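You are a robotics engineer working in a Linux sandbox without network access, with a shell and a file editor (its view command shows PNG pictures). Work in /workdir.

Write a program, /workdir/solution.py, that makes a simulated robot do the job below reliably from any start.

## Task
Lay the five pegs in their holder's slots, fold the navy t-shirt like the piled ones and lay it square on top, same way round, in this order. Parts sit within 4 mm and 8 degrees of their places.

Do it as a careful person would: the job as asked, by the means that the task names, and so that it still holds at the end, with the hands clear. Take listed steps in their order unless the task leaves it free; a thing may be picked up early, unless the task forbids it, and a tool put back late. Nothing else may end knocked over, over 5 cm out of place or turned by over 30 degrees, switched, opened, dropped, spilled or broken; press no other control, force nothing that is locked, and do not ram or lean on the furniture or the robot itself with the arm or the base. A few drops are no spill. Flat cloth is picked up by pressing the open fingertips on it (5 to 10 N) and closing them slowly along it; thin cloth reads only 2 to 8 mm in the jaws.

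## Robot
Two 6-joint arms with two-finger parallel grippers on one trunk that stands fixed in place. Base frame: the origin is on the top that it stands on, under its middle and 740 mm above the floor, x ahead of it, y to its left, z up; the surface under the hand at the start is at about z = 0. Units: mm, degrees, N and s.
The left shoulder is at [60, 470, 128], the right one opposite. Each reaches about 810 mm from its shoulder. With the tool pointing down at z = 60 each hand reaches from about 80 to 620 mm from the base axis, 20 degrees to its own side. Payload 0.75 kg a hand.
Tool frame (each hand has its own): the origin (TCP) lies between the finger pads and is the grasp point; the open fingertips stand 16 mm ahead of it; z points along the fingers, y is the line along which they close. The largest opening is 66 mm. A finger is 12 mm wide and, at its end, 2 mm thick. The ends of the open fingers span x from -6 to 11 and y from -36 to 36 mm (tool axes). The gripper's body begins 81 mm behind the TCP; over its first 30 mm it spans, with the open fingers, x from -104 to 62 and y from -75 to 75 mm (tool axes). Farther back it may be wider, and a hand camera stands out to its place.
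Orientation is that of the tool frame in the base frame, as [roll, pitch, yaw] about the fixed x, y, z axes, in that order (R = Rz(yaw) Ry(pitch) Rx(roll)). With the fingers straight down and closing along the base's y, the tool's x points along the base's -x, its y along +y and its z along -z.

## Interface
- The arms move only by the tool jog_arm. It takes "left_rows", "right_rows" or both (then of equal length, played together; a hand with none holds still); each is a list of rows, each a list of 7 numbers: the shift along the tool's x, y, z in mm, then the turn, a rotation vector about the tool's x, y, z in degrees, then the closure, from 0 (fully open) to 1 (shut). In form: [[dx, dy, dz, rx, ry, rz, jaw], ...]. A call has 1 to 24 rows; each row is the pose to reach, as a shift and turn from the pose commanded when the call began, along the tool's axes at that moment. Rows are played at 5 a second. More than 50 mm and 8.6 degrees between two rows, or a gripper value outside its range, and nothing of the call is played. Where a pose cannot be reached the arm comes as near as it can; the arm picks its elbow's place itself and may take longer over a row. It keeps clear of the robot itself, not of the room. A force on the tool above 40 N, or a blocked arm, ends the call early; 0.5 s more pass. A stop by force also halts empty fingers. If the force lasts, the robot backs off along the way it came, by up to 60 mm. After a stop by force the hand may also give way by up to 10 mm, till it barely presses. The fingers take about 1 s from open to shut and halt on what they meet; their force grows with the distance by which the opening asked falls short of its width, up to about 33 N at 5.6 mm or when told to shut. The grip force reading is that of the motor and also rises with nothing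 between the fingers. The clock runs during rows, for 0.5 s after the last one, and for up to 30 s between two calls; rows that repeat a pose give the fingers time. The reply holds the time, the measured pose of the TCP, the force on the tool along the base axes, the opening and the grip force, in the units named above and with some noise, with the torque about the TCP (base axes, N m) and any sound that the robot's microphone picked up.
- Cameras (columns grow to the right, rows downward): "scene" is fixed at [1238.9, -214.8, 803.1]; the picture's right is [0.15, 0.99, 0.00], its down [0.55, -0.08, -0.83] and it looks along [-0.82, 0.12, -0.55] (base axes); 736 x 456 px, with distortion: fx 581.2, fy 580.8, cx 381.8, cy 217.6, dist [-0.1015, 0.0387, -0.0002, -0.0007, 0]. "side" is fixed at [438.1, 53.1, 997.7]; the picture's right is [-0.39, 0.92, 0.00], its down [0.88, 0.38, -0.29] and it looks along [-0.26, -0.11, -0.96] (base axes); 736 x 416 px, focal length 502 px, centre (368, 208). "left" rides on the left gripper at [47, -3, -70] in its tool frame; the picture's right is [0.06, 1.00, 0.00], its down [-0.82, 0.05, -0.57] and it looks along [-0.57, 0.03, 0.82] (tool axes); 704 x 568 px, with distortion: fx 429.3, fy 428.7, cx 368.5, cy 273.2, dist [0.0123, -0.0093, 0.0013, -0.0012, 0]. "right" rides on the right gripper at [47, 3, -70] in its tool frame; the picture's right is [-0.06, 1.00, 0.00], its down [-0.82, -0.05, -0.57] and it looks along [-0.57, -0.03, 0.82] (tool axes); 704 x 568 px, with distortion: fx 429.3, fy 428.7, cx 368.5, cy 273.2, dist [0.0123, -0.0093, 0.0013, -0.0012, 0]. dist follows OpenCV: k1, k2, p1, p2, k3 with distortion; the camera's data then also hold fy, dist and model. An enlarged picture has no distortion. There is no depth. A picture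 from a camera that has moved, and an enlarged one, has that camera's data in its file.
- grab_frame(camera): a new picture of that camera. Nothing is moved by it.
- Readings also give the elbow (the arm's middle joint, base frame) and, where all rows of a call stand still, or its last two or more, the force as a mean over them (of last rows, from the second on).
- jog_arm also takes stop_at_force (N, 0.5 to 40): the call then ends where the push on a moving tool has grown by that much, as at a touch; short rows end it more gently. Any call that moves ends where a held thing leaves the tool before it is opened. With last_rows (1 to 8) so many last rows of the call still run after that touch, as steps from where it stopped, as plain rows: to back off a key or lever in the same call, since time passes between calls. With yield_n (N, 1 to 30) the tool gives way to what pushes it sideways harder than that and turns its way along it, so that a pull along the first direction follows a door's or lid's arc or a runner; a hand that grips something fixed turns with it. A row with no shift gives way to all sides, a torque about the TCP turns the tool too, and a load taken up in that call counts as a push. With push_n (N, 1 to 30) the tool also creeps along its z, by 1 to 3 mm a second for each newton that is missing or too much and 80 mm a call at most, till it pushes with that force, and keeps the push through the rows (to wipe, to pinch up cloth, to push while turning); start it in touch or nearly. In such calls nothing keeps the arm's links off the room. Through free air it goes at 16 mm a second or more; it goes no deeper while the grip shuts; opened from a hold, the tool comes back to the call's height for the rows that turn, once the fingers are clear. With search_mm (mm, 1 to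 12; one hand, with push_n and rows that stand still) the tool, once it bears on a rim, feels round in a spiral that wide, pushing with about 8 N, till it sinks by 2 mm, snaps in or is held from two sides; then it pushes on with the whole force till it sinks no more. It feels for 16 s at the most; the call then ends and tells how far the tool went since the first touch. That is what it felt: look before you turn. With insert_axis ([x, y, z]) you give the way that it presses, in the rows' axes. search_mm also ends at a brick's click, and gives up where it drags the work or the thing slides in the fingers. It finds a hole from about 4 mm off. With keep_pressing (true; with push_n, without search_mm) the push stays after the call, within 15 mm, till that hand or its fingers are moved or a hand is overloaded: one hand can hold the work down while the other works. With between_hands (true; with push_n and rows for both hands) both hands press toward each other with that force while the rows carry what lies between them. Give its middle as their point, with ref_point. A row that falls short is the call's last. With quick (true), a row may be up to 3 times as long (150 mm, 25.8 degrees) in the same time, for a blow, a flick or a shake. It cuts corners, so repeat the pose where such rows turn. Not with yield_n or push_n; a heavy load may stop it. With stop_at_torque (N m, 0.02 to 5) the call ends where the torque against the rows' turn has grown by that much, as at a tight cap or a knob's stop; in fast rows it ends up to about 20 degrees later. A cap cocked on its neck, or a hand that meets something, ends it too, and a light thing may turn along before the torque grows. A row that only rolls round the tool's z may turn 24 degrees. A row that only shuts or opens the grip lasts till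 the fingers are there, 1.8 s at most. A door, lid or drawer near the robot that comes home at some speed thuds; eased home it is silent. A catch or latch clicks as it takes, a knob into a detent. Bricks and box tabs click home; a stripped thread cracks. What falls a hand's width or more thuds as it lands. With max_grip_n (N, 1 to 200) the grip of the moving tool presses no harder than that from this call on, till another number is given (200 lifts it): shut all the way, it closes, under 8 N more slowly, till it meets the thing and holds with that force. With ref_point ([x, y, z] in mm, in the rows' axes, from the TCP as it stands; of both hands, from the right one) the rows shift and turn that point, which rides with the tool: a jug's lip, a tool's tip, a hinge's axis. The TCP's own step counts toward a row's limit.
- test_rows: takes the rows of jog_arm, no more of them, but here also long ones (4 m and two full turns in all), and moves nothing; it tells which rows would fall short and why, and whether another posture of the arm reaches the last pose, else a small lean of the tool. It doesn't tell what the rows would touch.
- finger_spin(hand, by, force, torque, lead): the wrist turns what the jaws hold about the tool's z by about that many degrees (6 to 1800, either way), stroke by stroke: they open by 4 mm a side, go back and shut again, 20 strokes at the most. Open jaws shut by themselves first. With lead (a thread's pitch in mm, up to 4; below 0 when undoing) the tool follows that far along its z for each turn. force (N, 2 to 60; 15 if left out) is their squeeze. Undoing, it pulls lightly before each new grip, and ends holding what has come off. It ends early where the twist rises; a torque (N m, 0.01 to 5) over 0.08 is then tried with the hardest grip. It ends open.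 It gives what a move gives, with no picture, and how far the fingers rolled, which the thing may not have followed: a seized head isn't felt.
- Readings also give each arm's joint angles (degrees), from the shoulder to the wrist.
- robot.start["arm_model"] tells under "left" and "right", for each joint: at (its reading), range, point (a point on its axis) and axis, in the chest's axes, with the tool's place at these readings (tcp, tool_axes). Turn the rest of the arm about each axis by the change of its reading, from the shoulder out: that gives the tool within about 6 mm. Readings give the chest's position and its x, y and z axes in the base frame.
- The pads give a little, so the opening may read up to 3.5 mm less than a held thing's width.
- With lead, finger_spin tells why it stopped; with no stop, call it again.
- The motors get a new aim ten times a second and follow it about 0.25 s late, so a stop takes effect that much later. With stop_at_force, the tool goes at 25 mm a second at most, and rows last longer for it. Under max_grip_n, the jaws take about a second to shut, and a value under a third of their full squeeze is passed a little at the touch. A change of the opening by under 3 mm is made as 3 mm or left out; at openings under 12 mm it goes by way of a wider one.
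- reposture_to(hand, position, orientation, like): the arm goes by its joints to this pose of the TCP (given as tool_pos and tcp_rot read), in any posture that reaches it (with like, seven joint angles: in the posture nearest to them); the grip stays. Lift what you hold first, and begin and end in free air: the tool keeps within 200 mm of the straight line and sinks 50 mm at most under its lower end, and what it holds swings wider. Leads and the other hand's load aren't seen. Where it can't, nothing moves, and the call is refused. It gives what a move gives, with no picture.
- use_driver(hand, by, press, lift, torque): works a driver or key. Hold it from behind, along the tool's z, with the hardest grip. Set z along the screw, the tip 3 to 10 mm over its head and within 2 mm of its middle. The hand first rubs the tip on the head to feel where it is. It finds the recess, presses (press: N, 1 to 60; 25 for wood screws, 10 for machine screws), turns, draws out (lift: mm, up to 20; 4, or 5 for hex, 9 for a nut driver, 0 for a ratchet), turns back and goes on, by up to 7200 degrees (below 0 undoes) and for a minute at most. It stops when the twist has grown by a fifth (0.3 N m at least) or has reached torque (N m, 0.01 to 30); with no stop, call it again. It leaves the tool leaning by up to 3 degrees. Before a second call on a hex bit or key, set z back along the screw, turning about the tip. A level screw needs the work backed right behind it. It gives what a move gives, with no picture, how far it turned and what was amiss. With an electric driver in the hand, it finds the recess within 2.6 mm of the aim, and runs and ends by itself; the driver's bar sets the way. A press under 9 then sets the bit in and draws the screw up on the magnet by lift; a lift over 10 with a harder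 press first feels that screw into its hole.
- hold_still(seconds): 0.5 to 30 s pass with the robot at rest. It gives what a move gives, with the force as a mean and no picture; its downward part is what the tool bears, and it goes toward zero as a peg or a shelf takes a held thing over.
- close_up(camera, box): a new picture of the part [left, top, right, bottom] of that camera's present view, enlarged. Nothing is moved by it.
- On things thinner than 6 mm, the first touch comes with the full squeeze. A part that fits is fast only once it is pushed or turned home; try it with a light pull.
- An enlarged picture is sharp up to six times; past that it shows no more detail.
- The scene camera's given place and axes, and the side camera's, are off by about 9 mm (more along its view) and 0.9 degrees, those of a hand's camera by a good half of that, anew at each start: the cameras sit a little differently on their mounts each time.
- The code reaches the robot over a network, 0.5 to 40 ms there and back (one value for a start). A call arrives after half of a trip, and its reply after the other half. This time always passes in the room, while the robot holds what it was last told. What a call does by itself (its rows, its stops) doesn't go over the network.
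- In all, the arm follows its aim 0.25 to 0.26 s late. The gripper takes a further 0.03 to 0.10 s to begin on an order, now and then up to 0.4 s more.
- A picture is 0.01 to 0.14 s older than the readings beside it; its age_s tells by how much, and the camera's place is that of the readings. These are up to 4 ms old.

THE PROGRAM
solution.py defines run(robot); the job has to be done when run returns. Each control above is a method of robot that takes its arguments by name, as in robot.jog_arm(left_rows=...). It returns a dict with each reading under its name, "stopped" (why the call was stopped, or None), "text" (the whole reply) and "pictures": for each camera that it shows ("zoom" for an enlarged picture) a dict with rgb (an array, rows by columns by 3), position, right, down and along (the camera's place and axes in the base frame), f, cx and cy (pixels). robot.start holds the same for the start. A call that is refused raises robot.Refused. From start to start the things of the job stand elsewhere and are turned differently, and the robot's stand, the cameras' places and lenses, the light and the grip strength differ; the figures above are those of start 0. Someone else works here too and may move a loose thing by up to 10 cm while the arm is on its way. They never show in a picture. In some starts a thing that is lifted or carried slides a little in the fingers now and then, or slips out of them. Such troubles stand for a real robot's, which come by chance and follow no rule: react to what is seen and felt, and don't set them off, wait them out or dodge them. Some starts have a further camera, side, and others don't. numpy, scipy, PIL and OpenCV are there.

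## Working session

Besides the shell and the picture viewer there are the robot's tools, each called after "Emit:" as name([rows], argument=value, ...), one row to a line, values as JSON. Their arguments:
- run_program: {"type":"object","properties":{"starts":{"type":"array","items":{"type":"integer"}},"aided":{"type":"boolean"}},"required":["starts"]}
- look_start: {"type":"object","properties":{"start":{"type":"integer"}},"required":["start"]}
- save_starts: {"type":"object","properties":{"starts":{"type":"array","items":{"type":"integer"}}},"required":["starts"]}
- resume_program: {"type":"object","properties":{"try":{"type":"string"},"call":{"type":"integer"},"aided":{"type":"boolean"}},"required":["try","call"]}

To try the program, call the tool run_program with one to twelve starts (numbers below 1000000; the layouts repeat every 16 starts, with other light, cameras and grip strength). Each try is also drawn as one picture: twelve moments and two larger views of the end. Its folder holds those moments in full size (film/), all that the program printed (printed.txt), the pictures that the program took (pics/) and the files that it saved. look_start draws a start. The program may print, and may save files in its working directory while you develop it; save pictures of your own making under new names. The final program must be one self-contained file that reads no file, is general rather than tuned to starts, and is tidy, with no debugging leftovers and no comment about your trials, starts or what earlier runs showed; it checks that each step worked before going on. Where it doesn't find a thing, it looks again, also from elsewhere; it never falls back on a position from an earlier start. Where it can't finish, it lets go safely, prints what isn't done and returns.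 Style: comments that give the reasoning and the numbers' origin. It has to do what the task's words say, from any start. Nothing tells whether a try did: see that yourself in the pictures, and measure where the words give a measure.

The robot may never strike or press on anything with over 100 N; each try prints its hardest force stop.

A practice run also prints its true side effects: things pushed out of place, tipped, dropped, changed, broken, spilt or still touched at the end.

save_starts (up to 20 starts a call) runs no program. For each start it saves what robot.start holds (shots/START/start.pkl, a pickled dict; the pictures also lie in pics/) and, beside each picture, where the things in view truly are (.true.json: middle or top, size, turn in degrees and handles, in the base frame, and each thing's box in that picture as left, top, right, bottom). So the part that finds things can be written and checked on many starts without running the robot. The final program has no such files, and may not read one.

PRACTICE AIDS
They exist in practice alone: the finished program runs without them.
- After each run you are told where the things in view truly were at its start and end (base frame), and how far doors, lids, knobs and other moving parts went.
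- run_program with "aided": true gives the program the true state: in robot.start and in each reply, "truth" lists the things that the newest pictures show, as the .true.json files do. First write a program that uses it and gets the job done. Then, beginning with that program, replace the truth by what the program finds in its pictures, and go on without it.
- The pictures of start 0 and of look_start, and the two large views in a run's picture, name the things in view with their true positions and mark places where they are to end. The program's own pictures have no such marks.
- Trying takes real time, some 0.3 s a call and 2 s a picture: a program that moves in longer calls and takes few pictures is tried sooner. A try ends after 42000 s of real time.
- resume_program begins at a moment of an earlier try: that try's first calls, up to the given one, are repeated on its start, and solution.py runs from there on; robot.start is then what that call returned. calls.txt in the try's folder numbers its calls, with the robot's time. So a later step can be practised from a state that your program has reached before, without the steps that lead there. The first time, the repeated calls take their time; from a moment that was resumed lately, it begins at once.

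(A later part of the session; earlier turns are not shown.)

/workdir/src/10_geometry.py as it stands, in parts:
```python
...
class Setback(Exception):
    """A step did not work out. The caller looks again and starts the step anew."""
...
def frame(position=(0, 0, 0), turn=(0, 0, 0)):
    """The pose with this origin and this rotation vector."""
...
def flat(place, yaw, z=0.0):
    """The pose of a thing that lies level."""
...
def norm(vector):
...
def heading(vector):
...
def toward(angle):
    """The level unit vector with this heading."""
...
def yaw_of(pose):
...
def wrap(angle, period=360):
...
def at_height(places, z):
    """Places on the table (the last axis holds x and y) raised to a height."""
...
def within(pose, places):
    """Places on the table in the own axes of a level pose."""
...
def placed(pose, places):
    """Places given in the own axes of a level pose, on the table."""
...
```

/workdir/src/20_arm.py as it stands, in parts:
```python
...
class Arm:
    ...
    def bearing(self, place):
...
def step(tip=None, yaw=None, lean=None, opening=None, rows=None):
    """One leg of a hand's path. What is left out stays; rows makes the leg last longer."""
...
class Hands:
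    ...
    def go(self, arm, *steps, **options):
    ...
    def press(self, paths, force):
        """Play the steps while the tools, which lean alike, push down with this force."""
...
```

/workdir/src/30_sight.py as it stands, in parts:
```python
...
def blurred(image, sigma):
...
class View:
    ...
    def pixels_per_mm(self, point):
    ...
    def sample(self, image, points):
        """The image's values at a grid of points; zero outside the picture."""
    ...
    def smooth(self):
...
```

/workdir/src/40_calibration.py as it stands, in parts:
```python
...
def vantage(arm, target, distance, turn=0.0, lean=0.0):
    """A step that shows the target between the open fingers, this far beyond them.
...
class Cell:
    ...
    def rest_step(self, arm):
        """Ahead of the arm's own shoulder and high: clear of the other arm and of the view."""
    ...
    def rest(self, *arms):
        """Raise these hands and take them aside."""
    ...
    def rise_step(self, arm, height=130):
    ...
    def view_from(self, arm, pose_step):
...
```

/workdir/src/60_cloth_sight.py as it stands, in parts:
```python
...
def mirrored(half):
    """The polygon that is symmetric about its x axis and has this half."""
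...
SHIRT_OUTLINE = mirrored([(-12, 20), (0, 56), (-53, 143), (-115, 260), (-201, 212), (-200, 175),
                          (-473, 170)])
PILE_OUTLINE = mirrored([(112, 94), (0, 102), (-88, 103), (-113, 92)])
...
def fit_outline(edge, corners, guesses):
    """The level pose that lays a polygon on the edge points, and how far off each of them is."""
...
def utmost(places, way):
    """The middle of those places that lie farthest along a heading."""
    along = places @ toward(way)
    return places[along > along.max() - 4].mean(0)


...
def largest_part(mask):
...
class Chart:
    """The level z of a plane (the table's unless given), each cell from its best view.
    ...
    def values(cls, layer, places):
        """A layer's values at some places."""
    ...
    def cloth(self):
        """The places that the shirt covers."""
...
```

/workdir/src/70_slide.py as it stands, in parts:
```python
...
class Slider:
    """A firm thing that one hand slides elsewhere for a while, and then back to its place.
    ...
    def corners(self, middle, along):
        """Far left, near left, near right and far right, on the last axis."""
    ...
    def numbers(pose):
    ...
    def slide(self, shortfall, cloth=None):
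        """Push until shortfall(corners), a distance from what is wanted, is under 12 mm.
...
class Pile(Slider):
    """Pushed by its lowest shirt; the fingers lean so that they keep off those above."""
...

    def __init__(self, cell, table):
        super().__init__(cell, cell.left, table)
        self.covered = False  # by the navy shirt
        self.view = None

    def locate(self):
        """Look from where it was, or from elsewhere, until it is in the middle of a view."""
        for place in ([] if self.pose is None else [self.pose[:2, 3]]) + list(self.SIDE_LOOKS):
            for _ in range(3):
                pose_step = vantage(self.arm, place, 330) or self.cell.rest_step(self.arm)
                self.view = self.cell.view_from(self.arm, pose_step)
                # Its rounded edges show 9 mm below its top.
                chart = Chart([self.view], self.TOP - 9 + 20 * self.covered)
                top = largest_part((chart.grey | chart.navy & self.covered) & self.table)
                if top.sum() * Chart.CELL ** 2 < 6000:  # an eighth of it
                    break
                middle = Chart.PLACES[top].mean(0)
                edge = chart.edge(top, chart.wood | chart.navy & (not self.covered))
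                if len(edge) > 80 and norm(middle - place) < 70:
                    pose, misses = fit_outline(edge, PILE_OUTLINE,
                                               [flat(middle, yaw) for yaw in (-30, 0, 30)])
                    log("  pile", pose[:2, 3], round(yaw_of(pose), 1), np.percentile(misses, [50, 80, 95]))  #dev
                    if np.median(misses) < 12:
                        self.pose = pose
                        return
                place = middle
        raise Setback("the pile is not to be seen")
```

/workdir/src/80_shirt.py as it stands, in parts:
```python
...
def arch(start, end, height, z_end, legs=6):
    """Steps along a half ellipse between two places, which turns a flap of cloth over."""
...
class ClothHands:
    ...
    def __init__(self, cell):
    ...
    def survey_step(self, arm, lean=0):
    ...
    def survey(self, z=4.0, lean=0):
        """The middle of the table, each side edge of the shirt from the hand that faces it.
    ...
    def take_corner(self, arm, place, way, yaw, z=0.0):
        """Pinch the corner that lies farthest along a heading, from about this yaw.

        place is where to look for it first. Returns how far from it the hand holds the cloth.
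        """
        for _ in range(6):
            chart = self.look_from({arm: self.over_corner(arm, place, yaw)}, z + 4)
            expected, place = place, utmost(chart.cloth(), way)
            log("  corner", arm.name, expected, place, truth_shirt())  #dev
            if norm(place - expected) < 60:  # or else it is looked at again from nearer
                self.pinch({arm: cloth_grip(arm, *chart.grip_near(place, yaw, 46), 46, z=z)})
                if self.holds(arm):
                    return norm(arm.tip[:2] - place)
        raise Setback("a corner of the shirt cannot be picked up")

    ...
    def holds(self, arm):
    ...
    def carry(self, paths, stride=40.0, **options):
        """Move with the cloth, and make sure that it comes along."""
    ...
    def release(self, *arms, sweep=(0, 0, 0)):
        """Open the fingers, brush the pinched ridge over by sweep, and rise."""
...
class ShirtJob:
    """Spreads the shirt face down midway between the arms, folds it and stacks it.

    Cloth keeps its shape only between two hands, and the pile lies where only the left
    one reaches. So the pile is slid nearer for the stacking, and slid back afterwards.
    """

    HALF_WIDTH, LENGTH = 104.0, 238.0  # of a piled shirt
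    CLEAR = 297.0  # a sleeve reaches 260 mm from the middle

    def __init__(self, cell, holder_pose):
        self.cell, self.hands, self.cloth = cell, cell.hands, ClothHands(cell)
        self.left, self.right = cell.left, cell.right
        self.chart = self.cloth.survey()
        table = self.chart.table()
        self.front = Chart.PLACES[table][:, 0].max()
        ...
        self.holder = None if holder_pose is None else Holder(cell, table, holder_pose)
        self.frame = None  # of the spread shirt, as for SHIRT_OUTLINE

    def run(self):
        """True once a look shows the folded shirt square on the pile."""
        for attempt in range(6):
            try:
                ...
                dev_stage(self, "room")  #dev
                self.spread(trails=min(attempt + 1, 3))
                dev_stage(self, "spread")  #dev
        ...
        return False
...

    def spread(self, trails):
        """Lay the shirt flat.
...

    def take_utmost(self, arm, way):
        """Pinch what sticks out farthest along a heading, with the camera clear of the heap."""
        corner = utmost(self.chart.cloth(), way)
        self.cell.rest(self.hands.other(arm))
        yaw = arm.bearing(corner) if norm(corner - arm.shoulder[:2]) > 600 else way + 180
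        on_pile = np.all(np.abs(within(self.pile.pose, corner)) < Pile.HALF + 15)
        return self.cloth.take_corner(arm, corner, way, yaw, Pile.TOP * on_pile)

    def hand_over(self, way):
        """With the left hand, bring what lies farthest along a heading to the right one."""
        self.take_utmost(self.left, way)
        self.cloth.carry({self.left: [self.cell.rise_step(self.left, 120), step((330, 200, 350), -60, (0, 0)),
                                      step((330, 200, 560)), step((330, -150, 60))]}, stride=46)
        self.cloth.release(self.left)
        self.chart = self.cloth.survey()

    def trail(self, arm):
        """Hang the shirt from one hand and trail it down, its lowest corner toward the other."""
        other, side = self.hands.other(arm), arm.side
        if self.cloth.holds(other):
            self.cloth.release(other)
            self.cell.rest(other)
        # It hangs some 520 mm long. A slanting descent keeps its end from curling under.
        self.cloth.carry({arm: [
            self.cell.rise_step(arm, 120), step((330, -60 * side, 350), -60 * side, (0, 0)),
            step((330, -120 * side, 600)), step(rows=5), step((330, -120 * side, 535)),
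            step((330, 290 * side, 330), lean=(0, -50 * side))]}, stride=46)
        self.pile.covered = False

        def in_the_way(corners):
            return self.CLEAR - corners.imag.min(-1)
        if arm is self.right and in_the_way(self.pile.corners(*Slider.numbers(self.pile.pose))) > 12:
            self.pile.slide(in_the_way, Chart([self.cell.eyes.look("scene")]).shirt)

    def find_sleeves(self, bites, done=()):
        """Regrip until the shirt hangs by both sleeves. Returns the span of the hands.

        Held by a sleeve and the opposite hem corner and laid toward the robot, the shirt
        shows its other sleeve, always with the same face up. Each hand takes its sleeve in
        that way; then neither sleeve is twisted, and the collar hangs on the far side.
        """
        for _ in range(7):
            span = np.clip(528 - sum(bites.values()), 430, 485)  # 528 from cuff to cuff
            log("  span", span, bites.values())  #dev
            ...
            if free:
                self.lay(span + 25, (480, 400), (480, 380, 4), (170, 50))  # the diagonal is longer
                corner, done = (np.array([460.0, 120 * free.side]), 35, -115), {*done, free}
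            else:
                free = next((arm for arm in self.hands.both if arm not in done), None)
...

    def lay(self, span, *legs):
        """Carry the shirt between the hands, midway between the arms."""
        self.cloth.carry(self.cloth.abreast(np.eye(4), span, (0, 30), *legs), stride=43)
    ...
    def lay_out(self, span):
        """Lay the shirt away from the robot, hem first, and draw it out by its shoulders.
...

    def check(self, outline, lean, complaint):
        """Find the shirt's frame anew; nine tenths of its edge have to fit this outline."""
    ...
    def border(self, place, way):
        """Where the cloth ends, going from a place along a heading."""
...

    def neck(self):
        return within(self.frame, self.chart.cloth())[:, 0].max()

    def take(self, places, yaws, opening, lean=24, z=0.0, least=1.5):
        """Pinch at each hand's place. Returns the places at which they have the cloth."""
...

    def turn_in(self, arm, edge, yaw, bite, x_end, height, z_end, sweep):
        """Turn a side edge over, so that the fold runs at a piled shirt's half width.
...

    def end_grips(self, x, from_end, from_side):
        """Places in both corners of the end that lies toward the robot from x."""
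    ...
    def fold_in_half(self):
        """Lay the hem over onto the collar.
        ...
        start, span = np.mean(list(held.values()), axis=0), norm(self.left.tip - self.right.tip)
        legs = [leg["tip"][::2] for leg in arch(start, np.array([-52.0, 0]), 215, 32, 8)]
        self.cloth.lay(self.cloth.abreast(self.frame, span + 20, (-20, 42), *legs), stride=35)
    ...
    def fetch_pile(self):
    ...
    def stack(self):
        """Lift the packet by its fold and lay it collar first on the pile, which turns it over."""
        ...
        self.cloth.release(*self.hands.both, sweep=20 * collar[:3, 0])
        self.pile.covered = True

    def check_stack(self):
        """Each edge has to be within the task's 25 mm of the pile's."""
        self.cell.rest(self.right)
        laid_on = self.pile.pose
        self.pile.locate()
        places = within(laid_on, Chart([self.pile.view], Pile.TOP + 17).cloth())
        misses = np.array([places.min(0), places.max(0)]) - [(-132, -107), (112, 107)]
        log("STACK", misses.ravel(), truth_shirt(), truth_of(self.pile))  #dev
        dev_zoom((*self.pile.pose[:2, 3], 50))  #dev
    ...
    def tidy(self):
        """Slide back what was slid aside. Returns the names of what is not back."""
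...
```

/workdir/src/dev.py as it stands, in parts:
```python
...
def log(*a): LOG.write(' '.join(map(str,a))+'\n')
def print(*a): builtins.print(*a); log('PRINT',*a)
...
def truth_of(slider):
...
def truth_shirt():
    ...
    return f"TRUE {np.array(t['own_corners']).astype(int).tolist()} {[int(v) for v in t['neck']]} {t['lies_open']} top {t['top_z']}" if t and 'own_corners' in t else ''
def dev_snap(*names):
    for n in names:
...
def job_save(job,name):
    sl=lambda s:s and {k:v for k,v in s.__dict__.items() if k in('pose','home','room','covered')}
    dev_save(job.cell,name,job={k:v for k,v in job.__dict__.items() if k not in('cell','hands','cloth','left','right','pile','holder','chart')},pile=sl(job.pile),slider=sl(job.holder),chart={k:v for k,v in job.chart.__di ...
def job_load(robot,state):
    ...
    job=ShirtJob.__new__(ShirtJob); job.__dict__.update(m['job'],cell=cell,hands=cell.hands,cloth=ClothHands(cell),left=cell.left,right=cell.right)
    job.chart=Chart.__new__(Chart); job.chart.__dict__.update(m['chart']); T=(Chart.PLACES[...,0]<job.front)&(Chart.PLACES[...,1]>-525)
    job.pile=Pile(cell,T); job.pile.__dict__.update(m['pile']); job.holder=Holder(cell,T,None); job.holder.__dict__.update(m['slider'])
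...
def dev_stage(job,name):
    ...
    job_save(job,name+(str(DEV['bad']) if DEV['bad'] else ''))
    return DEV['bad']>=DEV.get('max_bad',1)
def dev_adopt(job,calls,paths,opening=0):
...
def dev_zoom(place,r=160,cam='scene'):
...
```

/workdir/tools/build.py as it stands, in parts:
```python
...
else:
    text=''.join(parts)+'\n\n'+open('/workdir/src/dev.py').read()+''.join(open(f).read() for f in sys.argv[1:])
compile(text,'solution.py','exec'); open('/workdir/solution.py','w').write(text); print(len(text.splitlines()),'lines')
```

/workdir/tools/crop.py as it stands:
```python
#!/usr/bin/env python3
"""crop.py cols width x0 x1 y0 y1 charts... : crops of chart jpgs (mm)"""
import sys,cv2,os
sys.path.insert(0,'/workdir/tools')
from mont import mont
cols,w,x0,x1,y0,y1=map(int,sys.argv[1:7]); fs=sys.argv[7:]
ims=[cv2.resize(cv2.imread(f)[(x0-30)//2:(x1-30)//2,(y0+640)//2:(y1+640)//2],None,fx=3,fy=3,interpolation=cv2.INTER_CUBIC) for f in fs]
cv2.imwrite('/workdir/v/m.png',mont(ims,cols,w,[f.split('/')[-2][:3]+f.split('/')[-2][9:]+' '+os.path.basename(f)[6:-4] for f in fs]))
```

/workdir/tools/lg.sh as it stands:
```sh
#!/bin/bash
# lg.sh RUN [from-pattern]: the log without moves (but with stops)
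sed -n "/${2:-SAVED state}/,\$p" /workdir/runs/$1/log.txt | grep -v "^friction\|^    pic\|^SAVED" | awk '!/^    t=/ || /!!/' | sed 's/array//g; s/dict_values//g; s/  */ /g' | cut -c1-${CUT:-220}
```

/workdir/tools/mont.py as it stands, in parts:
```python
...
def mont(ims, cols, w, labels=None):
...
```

View /workdir/v/m.png

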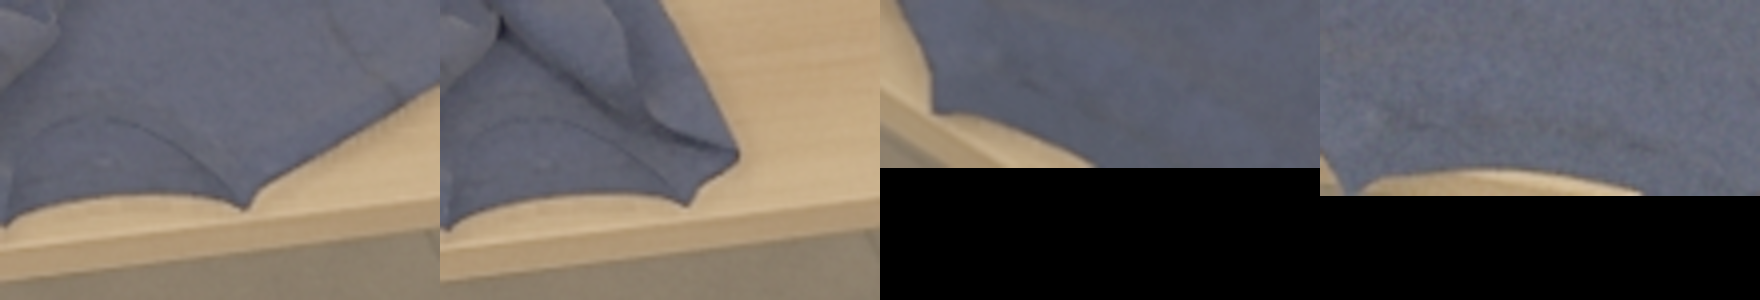

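```bash
cd /workdir && rm -rf src_bak_055 && cp -r src src_bak_055 && python3 - <<'E'
import re
def sub(f,a,b):
    s=open(f).read(); assert s.count(a)==1,(f,a,s.count(a)); open(f,'w').write(s.replace(a,b))
f='src/60_cloth_sight.py'
sub(f,'''    """The middle of those places that lie farthest along a heading."""
    along = places @ toward(way)
    return places[along > along.max() - 4].mean(0)
''','''    """The middle of the tip that lies farthest along a heading."""
    along = places @ toward(way)
    nearby = np.linalg.norm(places - places[along.argmax()], axis=1) < 25
    return places[nearby & (along > along.max() - 4)].mean(0)


def neckline(view, collar):
    """By what share the darker half of a shirt's front neckline is darker than its sides.

    The front is cut out some 55 mm deep and 108 wide; the back has no such line.
    """
    shade = blurred(np.log(view.smooth[..., 2]), 0.6 * view.pixels_per_mm(collar[:3, 3]))
    across, darkest = np.linspace(-0.85, 0.85, 34), 0.0
    for depth, x, y in itertools.product(range(48, 67, 3), range(-10, 11, 2), range(-10, 11, 2)):
        arc = np.column_stack([x - depth * (1 - across ** 2) ** 0.75, y + 54 * across])
        normals = np.gradient(arc, axis=0)[:, ::-1] * (1, -1)
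        normals /= np.linalg.norm(normals, axis=1, keepdims=True)
        lines = at_height(arc + np.multiply.outer((-4, 0, 4), normals), 0)
        inside, line, outside = view.sample(shade, carry(collar, lines))
        valley = np.minimum(inside, outside) - line
        darkest = max(darkest, np.median(valley.reshape(2, -1), axis=1).max())
    return darkest
''')
f='src/70_slide.py'
s=open(f).read(); i=s.index('    def __init__(self, cell, table):\n        super().__init__(cell, cell.left, table)')
s=s[:i]+'''    def __init__(self, cell, table):
        super().__init__(cell, cell.left, table)
        self.cover = None  # the outline that it has with the navy shirt on it

    def look(self, place, covered):
        """A chart from over a place, with the mask of the pile's top and the places on its edge."""
        # Seen along its length it fits between the fingers.
        turn = 0 if self.pose is None else wrap(yaw_of(self.pose) - self.arm.bearing(place), 90)
        pose_step = vantage(self.arm, place, 330, turn) or self.cell.rest_step(self.arm)
        # Its rounded edges show 9 mm below its top.
        chart = Chart([self.cell.view_from(self.arm, pose_step)], self.TOP - 9 + 20 * covered)
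        top = largest_part((chart.grey | chart.navy & covered) & self.table)
        return chart, top, chart.edge(top, chart.wood | chart.navy & (not covered))

    def locate(self):
        """Look from where it was, or from elsewhere, until it is in the middle of a view."""
        covered = self.cover is not None
        for place in ([] if self.pose is None else [self.pose[:2, 3]]) + list(self.SIDE_LOOKS):
            for _ in range(3):
                _, top, edge = self.look(place, covered)
                if top.sum() * Chart.CELL ** 2 < 6000:  # an eighth of it
                    break
                middle = Chart.PLACES[top].mean(0)
                if len(edge) > 80 and norm(middle - place) < 70:
                    pose, misses = fit_outline(edge, self.cover if covered else PILE_OUTLINE,
                                               [flat(middle, yaw) for yaw in (-30, 0, 30)])
                    log("  pile", pose[:2, 3], round(yaw_of(pose), 1), np.percentile(misses, [50, 80, 95]))  #dev
                    if np.median(misses) < 12:
                        self.pose = pose
                        return
                place = middle
        raise Setback("the pile is not to be seen")

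    def learn_cover(self):
        """Learn its outline with the navy shirt on it. Returns that shirt's places on it."""
        chart, _, edge = self.look(self.pose[:2, 3], True)
        if len(edge) < 80:
            raise Setback("the pile is not to be seen")
        self.cover = cv2.convexHull(within(self.pose, edge).astype(np.float32))[:, 0]
        return within(self.pose, chart.cloth())
'''
open(f,'w').write(s)

f='src/80_shirt.py'
sub(f,'''        self.frame = None  # of the spread shirt, as for SHIRT_OUTLINE
''','''        self.frame = None  # of the spread shirt, as for SHIRT_OUTLINE
        self.lead = (self.right, -90)  # which hand starts the spreading, at which end of the shirt
''')
sub(f,'for attempt in range(6):','for _ in range(12):')
sub(f,'self.spread(trails=min(attempt + 1, 3))','self.spread()')
s=open(f).read(); i=s.index('    def spread(self, trails):'); j=s.index('    def take_utmost')
s=s[:i]+'''    def spread(self):
        """Lay the shirt flat and face down.

        The lowest point of a hanging shirt is a corner. So the hands take it by turns,
        until the shirt has its full length between them.
        """
        (arm, way), self.lead = self.lead, (self.right, -90)
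        if norm(utmost(self.chart.cloth(), way) - arm.shoulder[:2]) > 700:
            self.hand_over(self.hands.other(arm), way)
            way = 90 * arm.side
        bites = {arm: self.take_utmost(arm, way)}
        for _ in range(4):
            self.trail(arm)
            arm = self.hands.other(arm)
            bites[arm] = self.cloth.take_corner(arm, np.array([330.0, -10 * arm.side]),
                                                90 * arm.side, -90 * arm.side)
            log("  chord", norm(self.left.tip - self.right.tip))  #dev
            if norm(self.left.tip - self.right.tip) > 395:  # some 430 for a whole diagonal
                break
        self.lay_out(self.find_sleeves(bites))
        if self.lies_face_up():
            self.hand_over(self.left, 90)  # with the sleeves in the other hands it lands face down
            raise Setback("the shirt lies face up")

'''+s[j:]
i=s.index('    def take_utmost'); j=s.index('    def find_sleeves')
s=s[:i]+'''    def take_utmost(self, arm, way):
        """Pinch what sticks out farthest along a heading, with the camera clear of the heap."""
        corner = utmost(self.chart.cloth(), way)
        self.cell.rest(self.hands.other(arm))
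        yaw = arm.bearing(corner)
        if norm(corner - arm.shoulder[:2]) < 600:
            yaw += np.clip(wrap(way + 180 - yaw), -70, 70)
        on_pile = np.all(np.abs(within(self.pile.pose, corner)) < Pile.HALF + 15)
        return self.cloth.take_corner(arm, corner, way, yaw, Pile.TOP * on_pile)

    def hand_over(self, arm, way):
        """Bring what lies farthest along a heading to the other hand's side."""
        self.take_utmost(arm, way)
        self.cloth.carry({arm: [self.cell.rise_step(arm, 120),
                                step((330, 200 * arm.side, 350), -60 * arm.side, (0, 0)),
                                step((330, 250 * arm.side, 560)), step((330, -150 * arm.side, 50))]},
                         stride=46)
        self.cloth.release(arm)
        self.chart = self.cloth.survey()

    def trail(self, arm):
        """Hang the shirt from one hand and trail it down, its lowest corner toward the other."""
        other, side = self.hands.other(arm), arm.side
        if self.cloth.holds(other):
            self.cloth.release(other)
            self.cell.rest(other)
        # It hangs some 530 mm long, and its end follows the hand half a second late.
        # That end has to be under way when it touches, or it crumples.
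        self.cloth.carry({arm: [
            self.cell.rise_step(arm, 120), step((330, -60 * side, 350), -60 * side, (0, 0)),
            step((330, -120 * side, 600)), step(rows=5), step((330, 0, 550), rows=4),
            step((330, 335 * side, 330), lean=(0, -50 * side), rows=11)]}, stride=46)
        self.pile.cover = None

        def in_the_way(corners):
            return self.CLEAR - corners.imag.min(-1)
        if arm is self.right and in_the_way(self.pile.corners(*Slider.numbers(self.pile.pose))) > 12:
            self.pile.slide(in_the_way, Chart([self.cell.eyes.look("scene")]).shirt)

'''+s[j:]
open(f,'w').write(s)
sub(f,'''        for _ in range(7):
            span''','''        for _ in range(6):
            span''')
sub(f,'''# the diagonal is longer
''','''# the diagonal is longer
                self.check_unrolled()
''')
sub(f,'''    def lay(self, span, *legs):
        """Carry the shirt''','''    def check_unrolled(self):
        """A shirt that is wound round the line between the hands lands short of x = 460.

        No regrip along that line unwinds it, but hanging by its loose end does. A sleeve
        lands on its own hand's side, and a hem corner a little across the middle.
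        """
        x, y = utmost(Chart([self.cell.eyes.look("scene")]).cloth(), 0)
        log("  loose end", x, y, truth_shirt())  #dev
        if x < 420:
            self.cloth.release(*self.hands.both)
            self.lead = (self.left if (y > 0) == (abs(y) > 100) else self.right, 0)
            raise Setback("the shirt hangs rolled up")

    def lay(self, span, *legs):
        """Carry the shirt''')
sub(f,'''    def check(self, outline, lean, complaint):''','''    def lies_face_up(self):
        """The edge of the front neckline shows as a dark line from beyond the collar."""
        collar = self.frame @ frame((0, 0, 3))
        darkness = []
        for arm in self.hands.both:
            pose_step = vantage(arm, placed(collar, (-30, 0)), 200, -80 * arm.side)
            view = self.cell.view_from(arm, pose_step or self.cloth.survey_step(arm, 11))
            darkness.append(neckline(view, collar))
            log("FACE", arm.name, view.pose[:3, 3], darkness[-1])  #dev
            self.hands.go(arm, self.cloth.survey_step(arm), stride=46)
        return np.mean(darkness) > 0.05

    def check(self, outline, lean, complaint):''')
s=open(f).read(); i=s.index('    def neck(self):'); j=s.index('    def take(self, places')
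s=s[:i]+s[j:]
i=s.index('    def turn_in'); j=s.index('    def end_grips')
s=s[:i]+'''    def turn_in(self, arm, edge, flat_edge, yaw, bite, height, z_end, sweep):
        """Turn a side edge over, so that the fold runs at a piled shirt's half width.

        It goes to the mirror image of flat_edge. One finger comes down 9 mm outside the edge
        and the other bite inside it; they slide some 6 mm forward as they press.
        """
        side = arm.side
        self.take({arm: edge - (0, side * (bite - 9) / 2) - 6 * toward(yaw)}, [yaw], bite + 9,
                  least=0.8)
        end = placed(self.frame, flat_edge * (1, -1) + (0, side * (2 * self.HALF_WIDTH + bite)))
        self.cloth.lay({arm: arch(arm.tip, end, height, z_end)}, stride=28)
        self.cloth.release(arm, sweep=-side * sweep * self.frame[:3, 1])
        self.hands.go(arm, self.cloth.survey_step(arm), stride=46)

    def cuffs(self):
        places = within(self.frame, self.chart.cloth())
        return {arm: utmost(places, 80 * arm.side) - (7, 0) for arm in self.hands.both}

    def fold_sides(self):
        """The hem corners go first, since a sleeve that is turned in curls its hem corner."""
        flat_cuffs = self.cuffs()
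        hem = self.border(np.array([-400.0, 0]), 180)[0]
        for arm in self.hands.both:
            edge = self.border(np.array([hem + 24, 0]), 90 * arm.side) - (10, 0)
            log("  hem corner", edge)  #dev
            # Going 16 mm toward the collar spares the side seam from dragging the sleeve.
            self.turn_in(arm, edge, edge + (16, 0), 180, 26, 70, 14, 36)
        self.chart = self.cloth.survey()
        cuffs = self.cuffs()
        log("  cuffs", flat_cuffs.values(), cuffs.values(), truth_shirt())  #dev
        for arm, z_end, sweep in ((self.right, 14, 36), (self.left, 22, 30)):
            self.turn_in(arm, cuffs[arm], flat_cuffs[arm], 0, 34, 105, z_end, sweep)
        strip = mirrored([(-12, 20), (0, 56), (-30, self.HALF_WIDTH), (-473, self.HALF_WIDTH)])
        self.check(strip, 11, "the shirt's sides are not folded straight")

'''+s[j:]
open(f,'w').write(s)
sub(f,'np.array([-52.0, 0])','np.array([-27.0, 0])')
sub(f,'HALF_WIDTH, LENGTH = 104.0, 238.0  # of a piled shirt','HALF_WIDTH, LENGTH = 104.0, 228.0  # a piled shirt has 107 and 244; stacking adds to both')
sub(f,'''        self.pile.covered = True
''','')
sub(f,'''        laid_on = self.pile.pose
        self.pile.locate()
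        places = within(laid_on, Chart([self.pile.view], Pile.TOP + 17).cloth())
''','''        places = self.pile.learn_cover()
''')
sub(f,'truth_shirt(), truth_of(self.pile))  #dev','truth_shirt(), truth_of(self.pile), truth_box())  #dev')
f='src/dev.py'
sub(f,"if k in('pose','home','room','covered')}","if k in('pose','home','room','cover')}")
sub(f,"'pile','holder','chart')},pile","'pile','holder','chart','lead')},lead=(job.lead[0].name,job.lead[1]),pile")
sub(f,"    job.chart=Chart.__new__","    n,w=m.get('lead',('right',-90)); job.lead=(getattr(cell,n),w)\n    job.chart=Chart.__new__")
sub(f,"def dev_snap(","""def truth_box():
    t=DEV.get('navy t-shirt'); P=sorted([t for t in DEV['truth'] if t['name']=='piled t-shirt'],key=lambda t:-t['centre'][2])
    if not(t and P): return ''
    f=flat(P[0]['centre'],P[0]['yaw']-90); return 'BOX '+str({k:within(f,np.array(t[k])).round().tolist() for k in('corners','own_corners','centre','neck')})
def dev_snap(""")
sub(f,"DEV.get('max_bad',1)","DEV.get('max_bad',4)")
E
python3 tools/build.py && python3 tools/lint.py all
cat > exp/r.py <<'E'
def run(robot):
    try:
        job=job_load(robot,'049_start11/spread')
        log('face up',job.lies_face_up())
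        job.fold_sides(); job_save(job,'sides')
        job.fold_in_half(); job_save(job,'half'); dev_zoom((480,0,20))
        job.fetch_pile(); job_save(job,'fetch')
        job.stack(); job_save(job,'stack'); job.check_stack(); log(job.tidy())
    except Setback as e: print(e); job_save(job,'bad')
E
python3 tools/build.py exp/r.py && python3 tools/lint.py
```

```text
2352 lines
UNUSED job_load
UNUSED dev_adopt
LONG 911 101
LONG 916 104
LONG 1105 114
LONG 1335 113
LONG 1568 119
LONG 1615 102
LONG 1650 102
LONG 1713 113
LONG 1784 155
LONG 1789 101
LONG 1955 101
LONG 1976 101
LONG 2032 104
LONG 2082 132
LONG 2097 102
LONG 2140 102
LONG 2159 101
LONG 2181 102
LONG 2251 161
LONG 2252 227
LONG 2269 127
LONG 2274 140
LONG 2276 118
LONG 2280 160
LONG 2282 156
LONG 2283 179
LONG 2284 112
LONG 2290 196
LONG 2294 172
LONG 2296 106
LONG 2300 116
LONG 2302 173
LONG 2303 129
LONG 2308 110
LONG 2310 141
LONG 2311 118
LONG 2314 168
LONG 2316 125
LONG 2318 157
LONG 2326 123
LONG 2331 277
LONG 2335 147
LONG 2337 135
LONG 2338 135
LONG 2341 114
LONG 2347 117
LONG 2349 144
LONG 2350 125
2361 lines
```

Emit:
resume_program(try="049_start11", call=270, aided=true)

```text
start 11: the program ran to its end; ended at 617 s after 98 calls; force stops 0; side effects: none; picture: runs/056_start11/film.png
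truly, at the start (base frame, mm): peg holder middle [288.0, -412.0, 8.0], turned -102.0 degrees; line peg middle [442.0, -335.0, 8.0], turned 163.0 degrees; line peg middle [452.0, -61.0, 8.0], turned 118.0 degrees; line peg middle [371.0, -181.0, 8.0], turned 142.0 degrees; line peg middle [470.0, -215.0, 8.0], turned 125.0 degrees; line peg middle [242.0, -109.0, 8.0], turned -26.0 degrees; navy t-shirt middle [326.0, 178.0, 26.0], its own corners (two of the hem, then the upper outer ends) [[375.0, 211.0, 6.0], [359.0, 160.0, 2.0], [310.0, 209.0, 1.0], [356.0, 35.0, 7.0]], the middle of its top edge [294.0, 132.0, 2.0], 20% lying open
truly, at the end (base frame, mm): peg holder middle [289.0, -412.0, 8.0], turned -99.0 degrees; line peg middle [356.0, -422.0, 14.0], turned -100.0 degrees; line peg middle [221.0, -401.0, 14.0], turned 81.0 degrees; line peg middle [324.0, -416.0, 14.0], turned -99.0 degrees; line peg middle [290.0, -413.0, 14.0], turned 80.0 degrees; line peg middle [257.0, -407.0, 14.0], turned 80.0 degrees; navy t-shirt middle [353.0, 499.0, 53.0], its own corners (two of the hem, then the upper outer ends) [[297.0, 356.0, 59.0], [233.0, 574.0, 17.0], [329.0, 492.0, 46.0], [307.0, 496.0, 58.0]], the middle of its top edge [240.0, 459.0, 45.0], 31% lying open; piled t-shirt middle [349.0, 493.0, 31.0], turned 111.0 degrees; piled t-shirt middle [335.0, 485.0, 10.0], turned 107.0 degrees
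```

```bash
cd /workdir; CUT=420 tools/lg.sh 056_start11 .; ls runs/056_start11/chart*; python3 tools/crop.py 3 560 40 660 -320 340 $(ls runs/056_start11/chart*.jpg | head -3)
```

```text
FACE left [564.2 183. 254.4] 0.011490822
FACE right [ 555.8 -167.9 246.8] 0.0071573257
face up False
 hem corner [-460.5 174.8]
 pinch [('left', 3.7, ([121.3, 146.5, 4.6]), ([ 1.6, -2.7]), 24)]
 hem corner [-460.5 -176. ]
 pinch [('right', 2.1, ([ 141.2, -179.2, 5.1]), ([1.3, 4.8]), 24)]
 cuffs ([([-122.8, 264.9]), ([-127.2, -261.7])]) ([([-131.2, 263.5]), ([-155. , -259.9])]) TRUE [[117, -60, 18], [124, 15, 21], [444, 270, 2], [458, -254, 2]] [564, 10, 2] 0.83 top 29.0
 pinch [('right', 2.2, ([ 444.3, -239.2, 4.3]), ([6.7, 6.8]), 24)]
 pinch [('left', 2.9, ([435. , 246.1, 4.5]), ([ 3.6, -6.8]), 24)]
CHECK [576.8 9. ] 3.2 [ 3.4 5.9 6.7 13.1] TRUE [[121, -56, 21], [133, 10, 17], [465, -7, 27], [464, 29, 16]] [563, 11, 2] 0.57 top 30.0
 pinch [('left', 3.5, ([108.6, 69.7, 4.8]), ([-0.5, -3.5]), 28), ('right', 5.9, ([ 121.1, -106.1, 4.9]), ([3.7, 7. ]), 28)]
 held ([([-464.1, 87. ]), ([-461.5, -89.2])])
CHECK [577.9 10.8] 2.8 [ 6.4 9.2 10.3 17.3] TRUE [[583, -68, 8], [566, 83, 9], [454, -6, 23], [453, 31, 14]] [555, 12, 2] 0.3 top 41.0
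 pile [352.9 489. ] 22.5 [1.2 2.7 5.4]
 slide pile [352.9 489. ] 22.5 322 TRUE (343,490,24) (331,491,21)
 stroke 3 [354.8 311.4] -21
 pile [368. 321.8] -15.8 [1.3 2.3 4.5]
 slide pile [368. 321.8] -15.8 31 TRUE (358,321,-13) (351,339,-16)
 stroke 3 [360. 295.] -17
 pile [365. 293.9] -14.3 [1.2 2.4 4.8]
 slide pile [365. 293.9] -14.3 10 TRUE (356,293,-12) (348,311,-15)
CHECK [577.6 11.1] 3.0 [ 6.5 9.5 11.1 16.7] TRUE [[583, -68, 8], [566, 83, 9], [454, -6, 23], [453, 31, 14]] [555, 12, 2] 0.3 top 41.0
 pinch [('left', 6.9, ([357.5, 96.2, 8.9]), ([ 5.3, -3.3]), 20), ('right', 7.8, ([366.3, -87.5, 9. ]), ([3.2, 7.3]), 20)]
 held ([([-215.3, 96.4]), ([-216.2, -87.5])]) 232.0568279573659 199.89120891068575
STACK [ 4.2 -12.3 17.4 17.7] TRUE [[239, 207, 59], [302, 426, 18], [339, 303, 46], [322, 319, 59]] [246, 324, 46] 0.31 top 78.0 TRUE (356,293,-12) (348,311,-15) BOX {'corners': [[102.0, -105.0], [111.0, 113.0], [-92.0, 128.0], [-105.0, -104.0]], 'own_corners': [[-97.0, -108.0], [-80.0, 119.0], [-19.0, 6.0], [-39.0, 18.0]], 'centre': [6.0, 5.0], 'neck': [-114.0, 7.0]}
 pile [361.4 294.7] -14.1 [3.4 5. 6.1]
 slide pile [361.4 294.7] -14.1 203 TRUE (356,293,-12) (348,311,-15)
 stroke 1 [349.5 487.2] 21
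 pile [353. 491.] 17.9 [ 3.2 5.7 10.2]
 slide pile [353. 491.] 17.9 9 TRUE (349,493,21) (335,485,17)
[]
runs/056_start11/chart_294_01.jpg
runs/056_start11/chart_312_02.jpg
runs/056_start11/chart_322_03.jpg
runs/056_start11/chart_327_04.jpg
runs/056_start11/chart_333_05.jpg
runs/056_start11/chart_339_06.jpg
runs/056_start11/chart_343_07.jpg
runs/056_start11/chart_357_08.jpg
runs/056_start11/chart_361_09.jpg
runs/056_start11/chart_367_10.jpg
```

View /workdir/v/m.png

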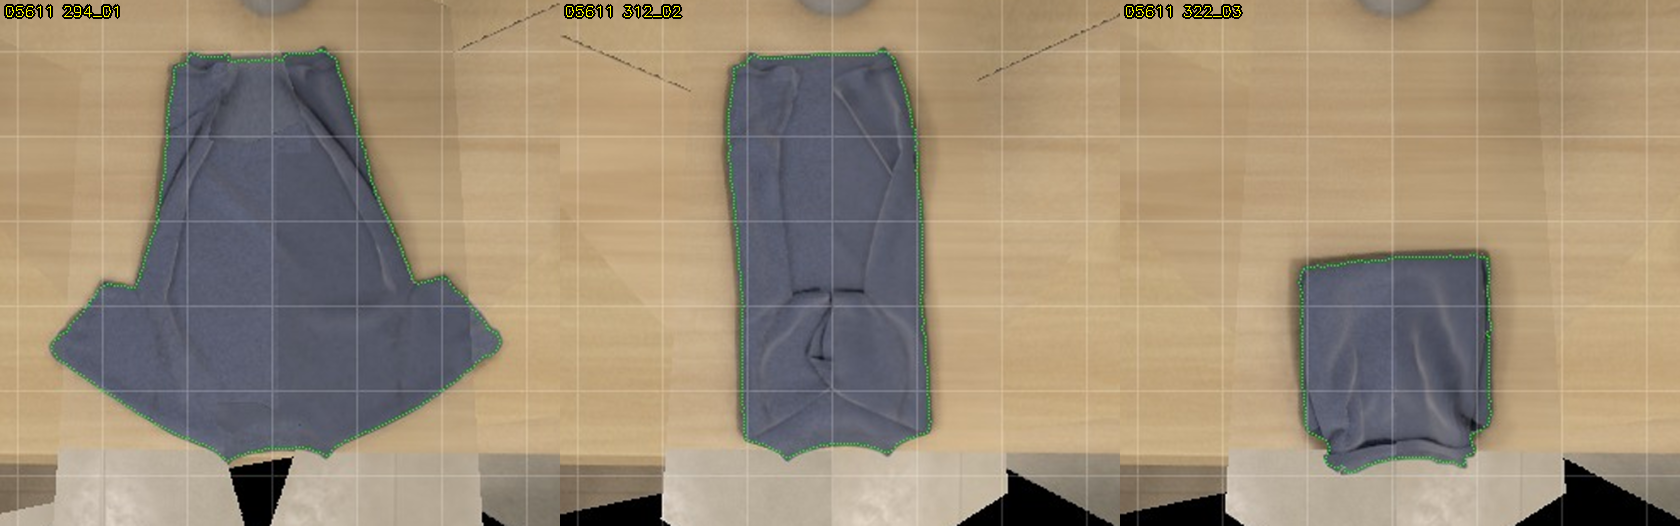

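```bash
cd /workdir && python3 tools/crop.py 1 600 160 560 90 490 runs/056_start11/chart_357_08.jpg && cp v/m.png v/a.png && python3 - <<'E'
import sys,cv2,glob
sys.path.insert(0,'tools')
from mont import mont
fs=sorted(glob.glob('runs/056_start11/pics/*zoom*.png'))+sorted(glob.glob('runs/056_start11/pics/*left.png'))[-1:]+sorted(glob.glob('runs/056_start11/film/*.png'))[-1:]
ims=[cv2.imread('v/a.png')]+[(255*(cv2.imread(f)/255.)**.65).astype('u1') for f in fs]
cv2.imwrite('v/m.png',mont(ims,3,600))
E
```

```text
(no output)
```

View /workdir/v/m.png

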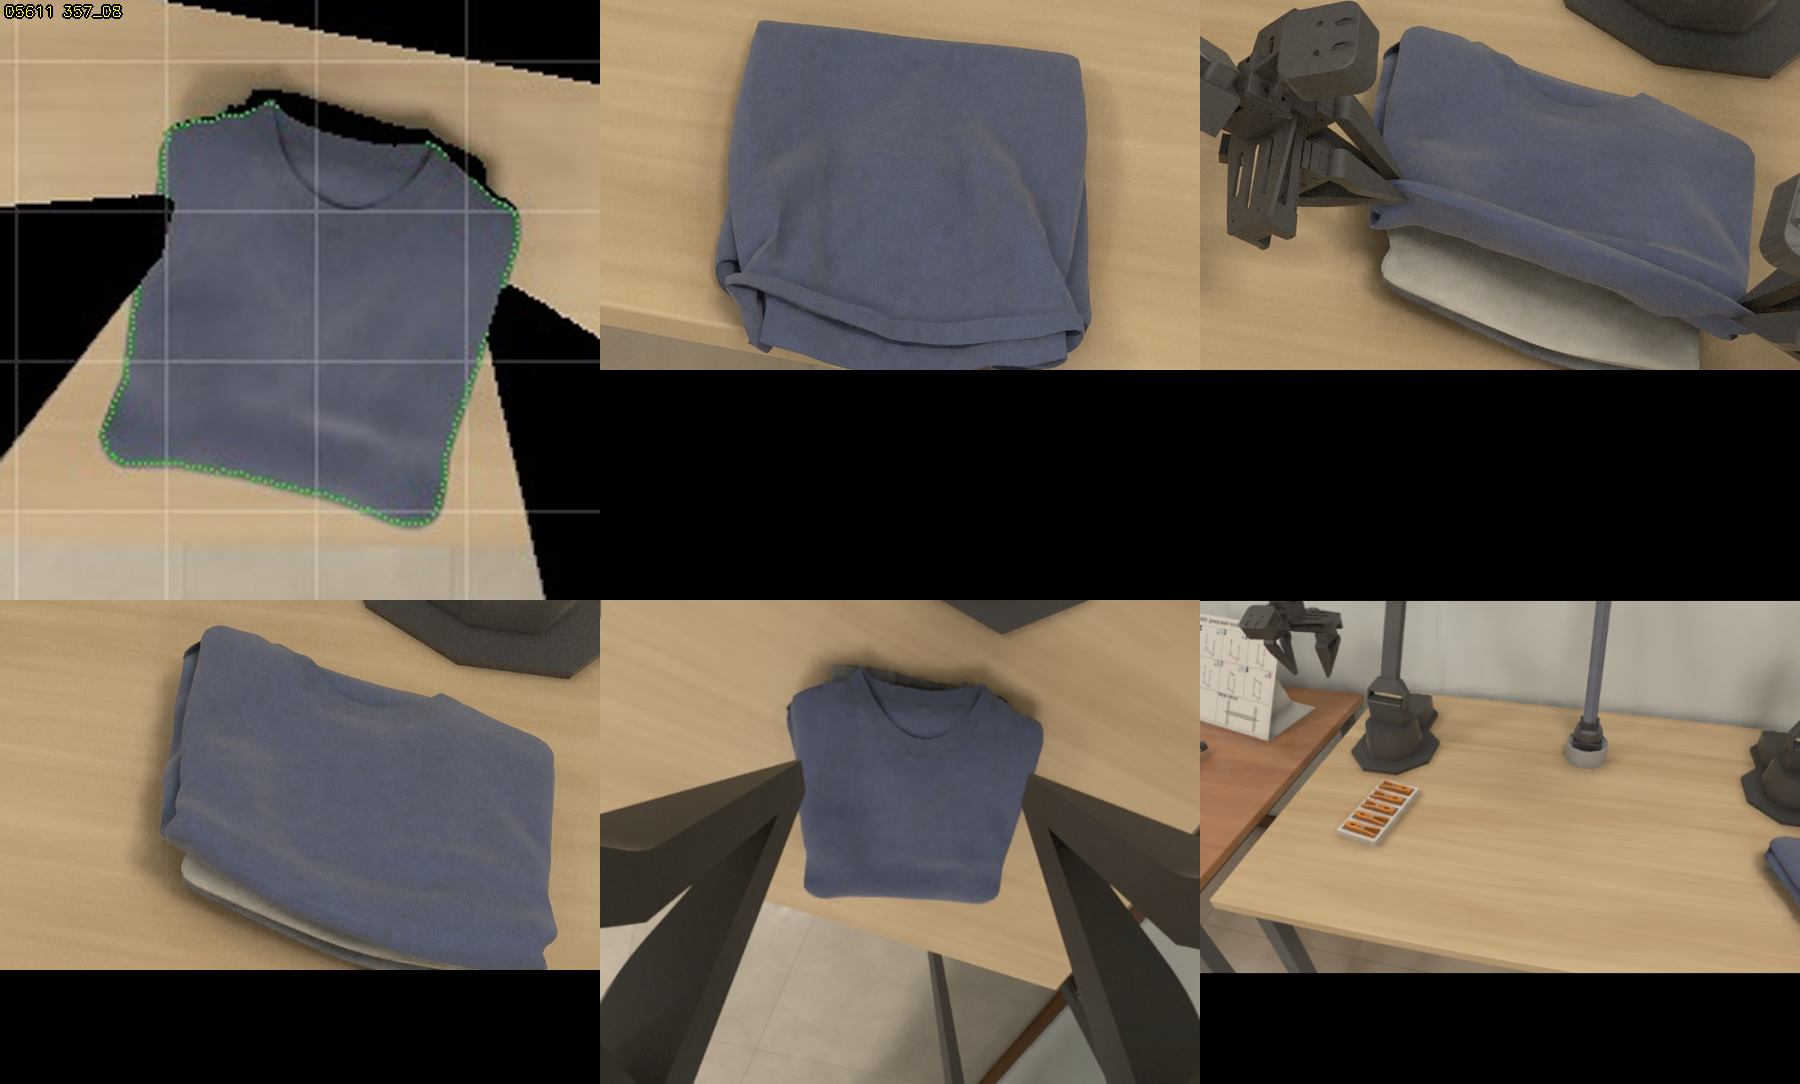

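```bash
cd /workdir && for r in 049_start11 050_start11 051_start11 052_start11 053_start11; do echo == $r; grep -h "CHECK\|STACK\|held\|TRUE \[\[" runs/$r/log.txt | sed 's/array//g; s/dict_values//g; s/  */ /g' | cut -c1-230 | tail -6; done; python3 - <<'E'
import sys,cv2,glob
sys.path.insert(0,'tools')
from mont import mont
fs=sorted(glob.glob('runs/053_start11/pics/*zoom*.png'))[:1]+sorted(glob.glob('runs/056_start11/pics/*zoom*.png'))[:1]+[f for f in sorted(glob.glob('runs/056_start11/pics/*scene.png'))][-3:-2]+['runs/053_start11/pics/398_scene.png']
print(fs)
ims=[(255*(cv2.imread(f)/255.)**.65).astype('u1') for f in fs]
cv2.imwrite('v/m.png',mont(ims,2,800))
E
```

```text
== 049_start11
LAID TRUE [[80, -179, 2], [83, 157, 13], [354, 265, 5], [368, -258, 1]] [443, 5, 2] 0.74 top 27.0
CHECK [583.4 10.6] 3.5 [ 3.5 6.8 8.2 17.1] TRUE [[109, -196, 2], [91, 145, 13], [456, 270, 1], [486, -253, 2]] [567, 12, 2] 0.97 top 22.0
 hem corners ([([-445.8, 158. ]), ([-440.1, -157.5])]) -466.40726760308837 TRUE [[154, -182, 3], [123, 141, 20], [473, -24, 29], [460, 23, 17]] [568, 17, 2] 0.59 top 31.0
CHECK [580.6 17.1] 4.8 [ 2. 5.1 6.2 12.4] TRUE [[116, -80, 19], [132, 7, 13], [473, -24, 29], [460, 23, 17]] [568, 17, 2] 0.53 top 33.0
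 held ([([-445.6, 79.2]), ([-454.6, -88.9])]) -244.15721005570902
CHECK [579.4 12.5] 2.6 [ 2. 5.2 7.2 12.4] TRUE [[579, -44, 10], [547, 52, 5], [464, -22, 23], [453, 23, 17]] [562, 12, 2] 0.27 top 42.0
== 050_start11
corners ([([-468.5, 92.8]), ([-478.5, -101.5])]) held ([([-452.2, 80.9]), ([-462.4, -89.4])]) 1.8427899442909847
CHECK [585.1 12.8] 1.3 [ 4.9 9.7 11.5 18. ] TRUE [[545, -34, 39], [558, 55, 11], [470, -27, 22], [458, 24, 17]] [567, 16, 2] 0.27 top 46.0
== 051_start11
CHECK [579.6 13.5] 2.7 [ 1.9 5.8 7.7 12.1] TRUE [[579, -44, 10], [547, 52, 5], [464, -22, 23], [453, 23, 17]] [562, 12, 2] 0.27 top 42.0
 held ([([-219.3, 87.2]), ([-210. , -79.1])]) 239.1115564958048 172.55409591808126
STACK [-127. -111.6] [130.7 104.5] TRUE [[237, 243, 49], [298, 376, 44], [319, 289, 46], [321, 320, 53]] [236, 317, 43] 0.27 top 86.0 TRUE (347,298,-11) (339,314,-14)
== 052_start11
corners ([([-468.5, 92.8]), ([-478.5, -101.5])]) held ([([-454.6, 82.2]), ([-464.9, -92.7])]) 1.8427899442909847
CHECK [585.3 13.7] 2.9 [ 2. 4.2 7.4 19.2] TRUE [[585, -49, 2], [554, 95, 7], [466, -25, 22], [456, 23, 17]] [565, 15, 2] 0.28 top 47.0
== 053_start11
 held ([([-454.8, 83.1]), ([-465.1, -92.7])])
CHECK [574.3 12. ] 2.1 [ 2. 4. 4.8 12.3] TRUE [[570, -55, 6], [532, 115, 15], [464, -24, 23], [454, 23, 17]] [563, 13, 2] 0.28 top 56.0
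CHECK [574. 11.2] 1.9 [ 1.9 3.9 4.7 11.8] TRUE [[570, -55, 6], [532, 115, 15], [464, -24, 23], [454, 23, 17]] [563, 13, 2] 0.28 top 56.0
 held ([([-222.7, 86.4]), ([-214.5, -81.7])]) 235.2534129401939 184.33095933663216
STACK [-140.9 -120.9] [122.1 104.3] TRUE [[223, 214, 43], [298, 401, 43], [304, 298, 47], [307, 333, 54]] [222, 317, 30] 0.3 top 81.0 TRUE (348,295,-13) (341,310,-16)
['runs/053_start11/pics/371_zoom.png', 'runs/056_start11/pics/365_zoom.png', 'runs/056_start11/pics/392_scene.png', 'runs/053_start11/pics/398_scene.png']
```

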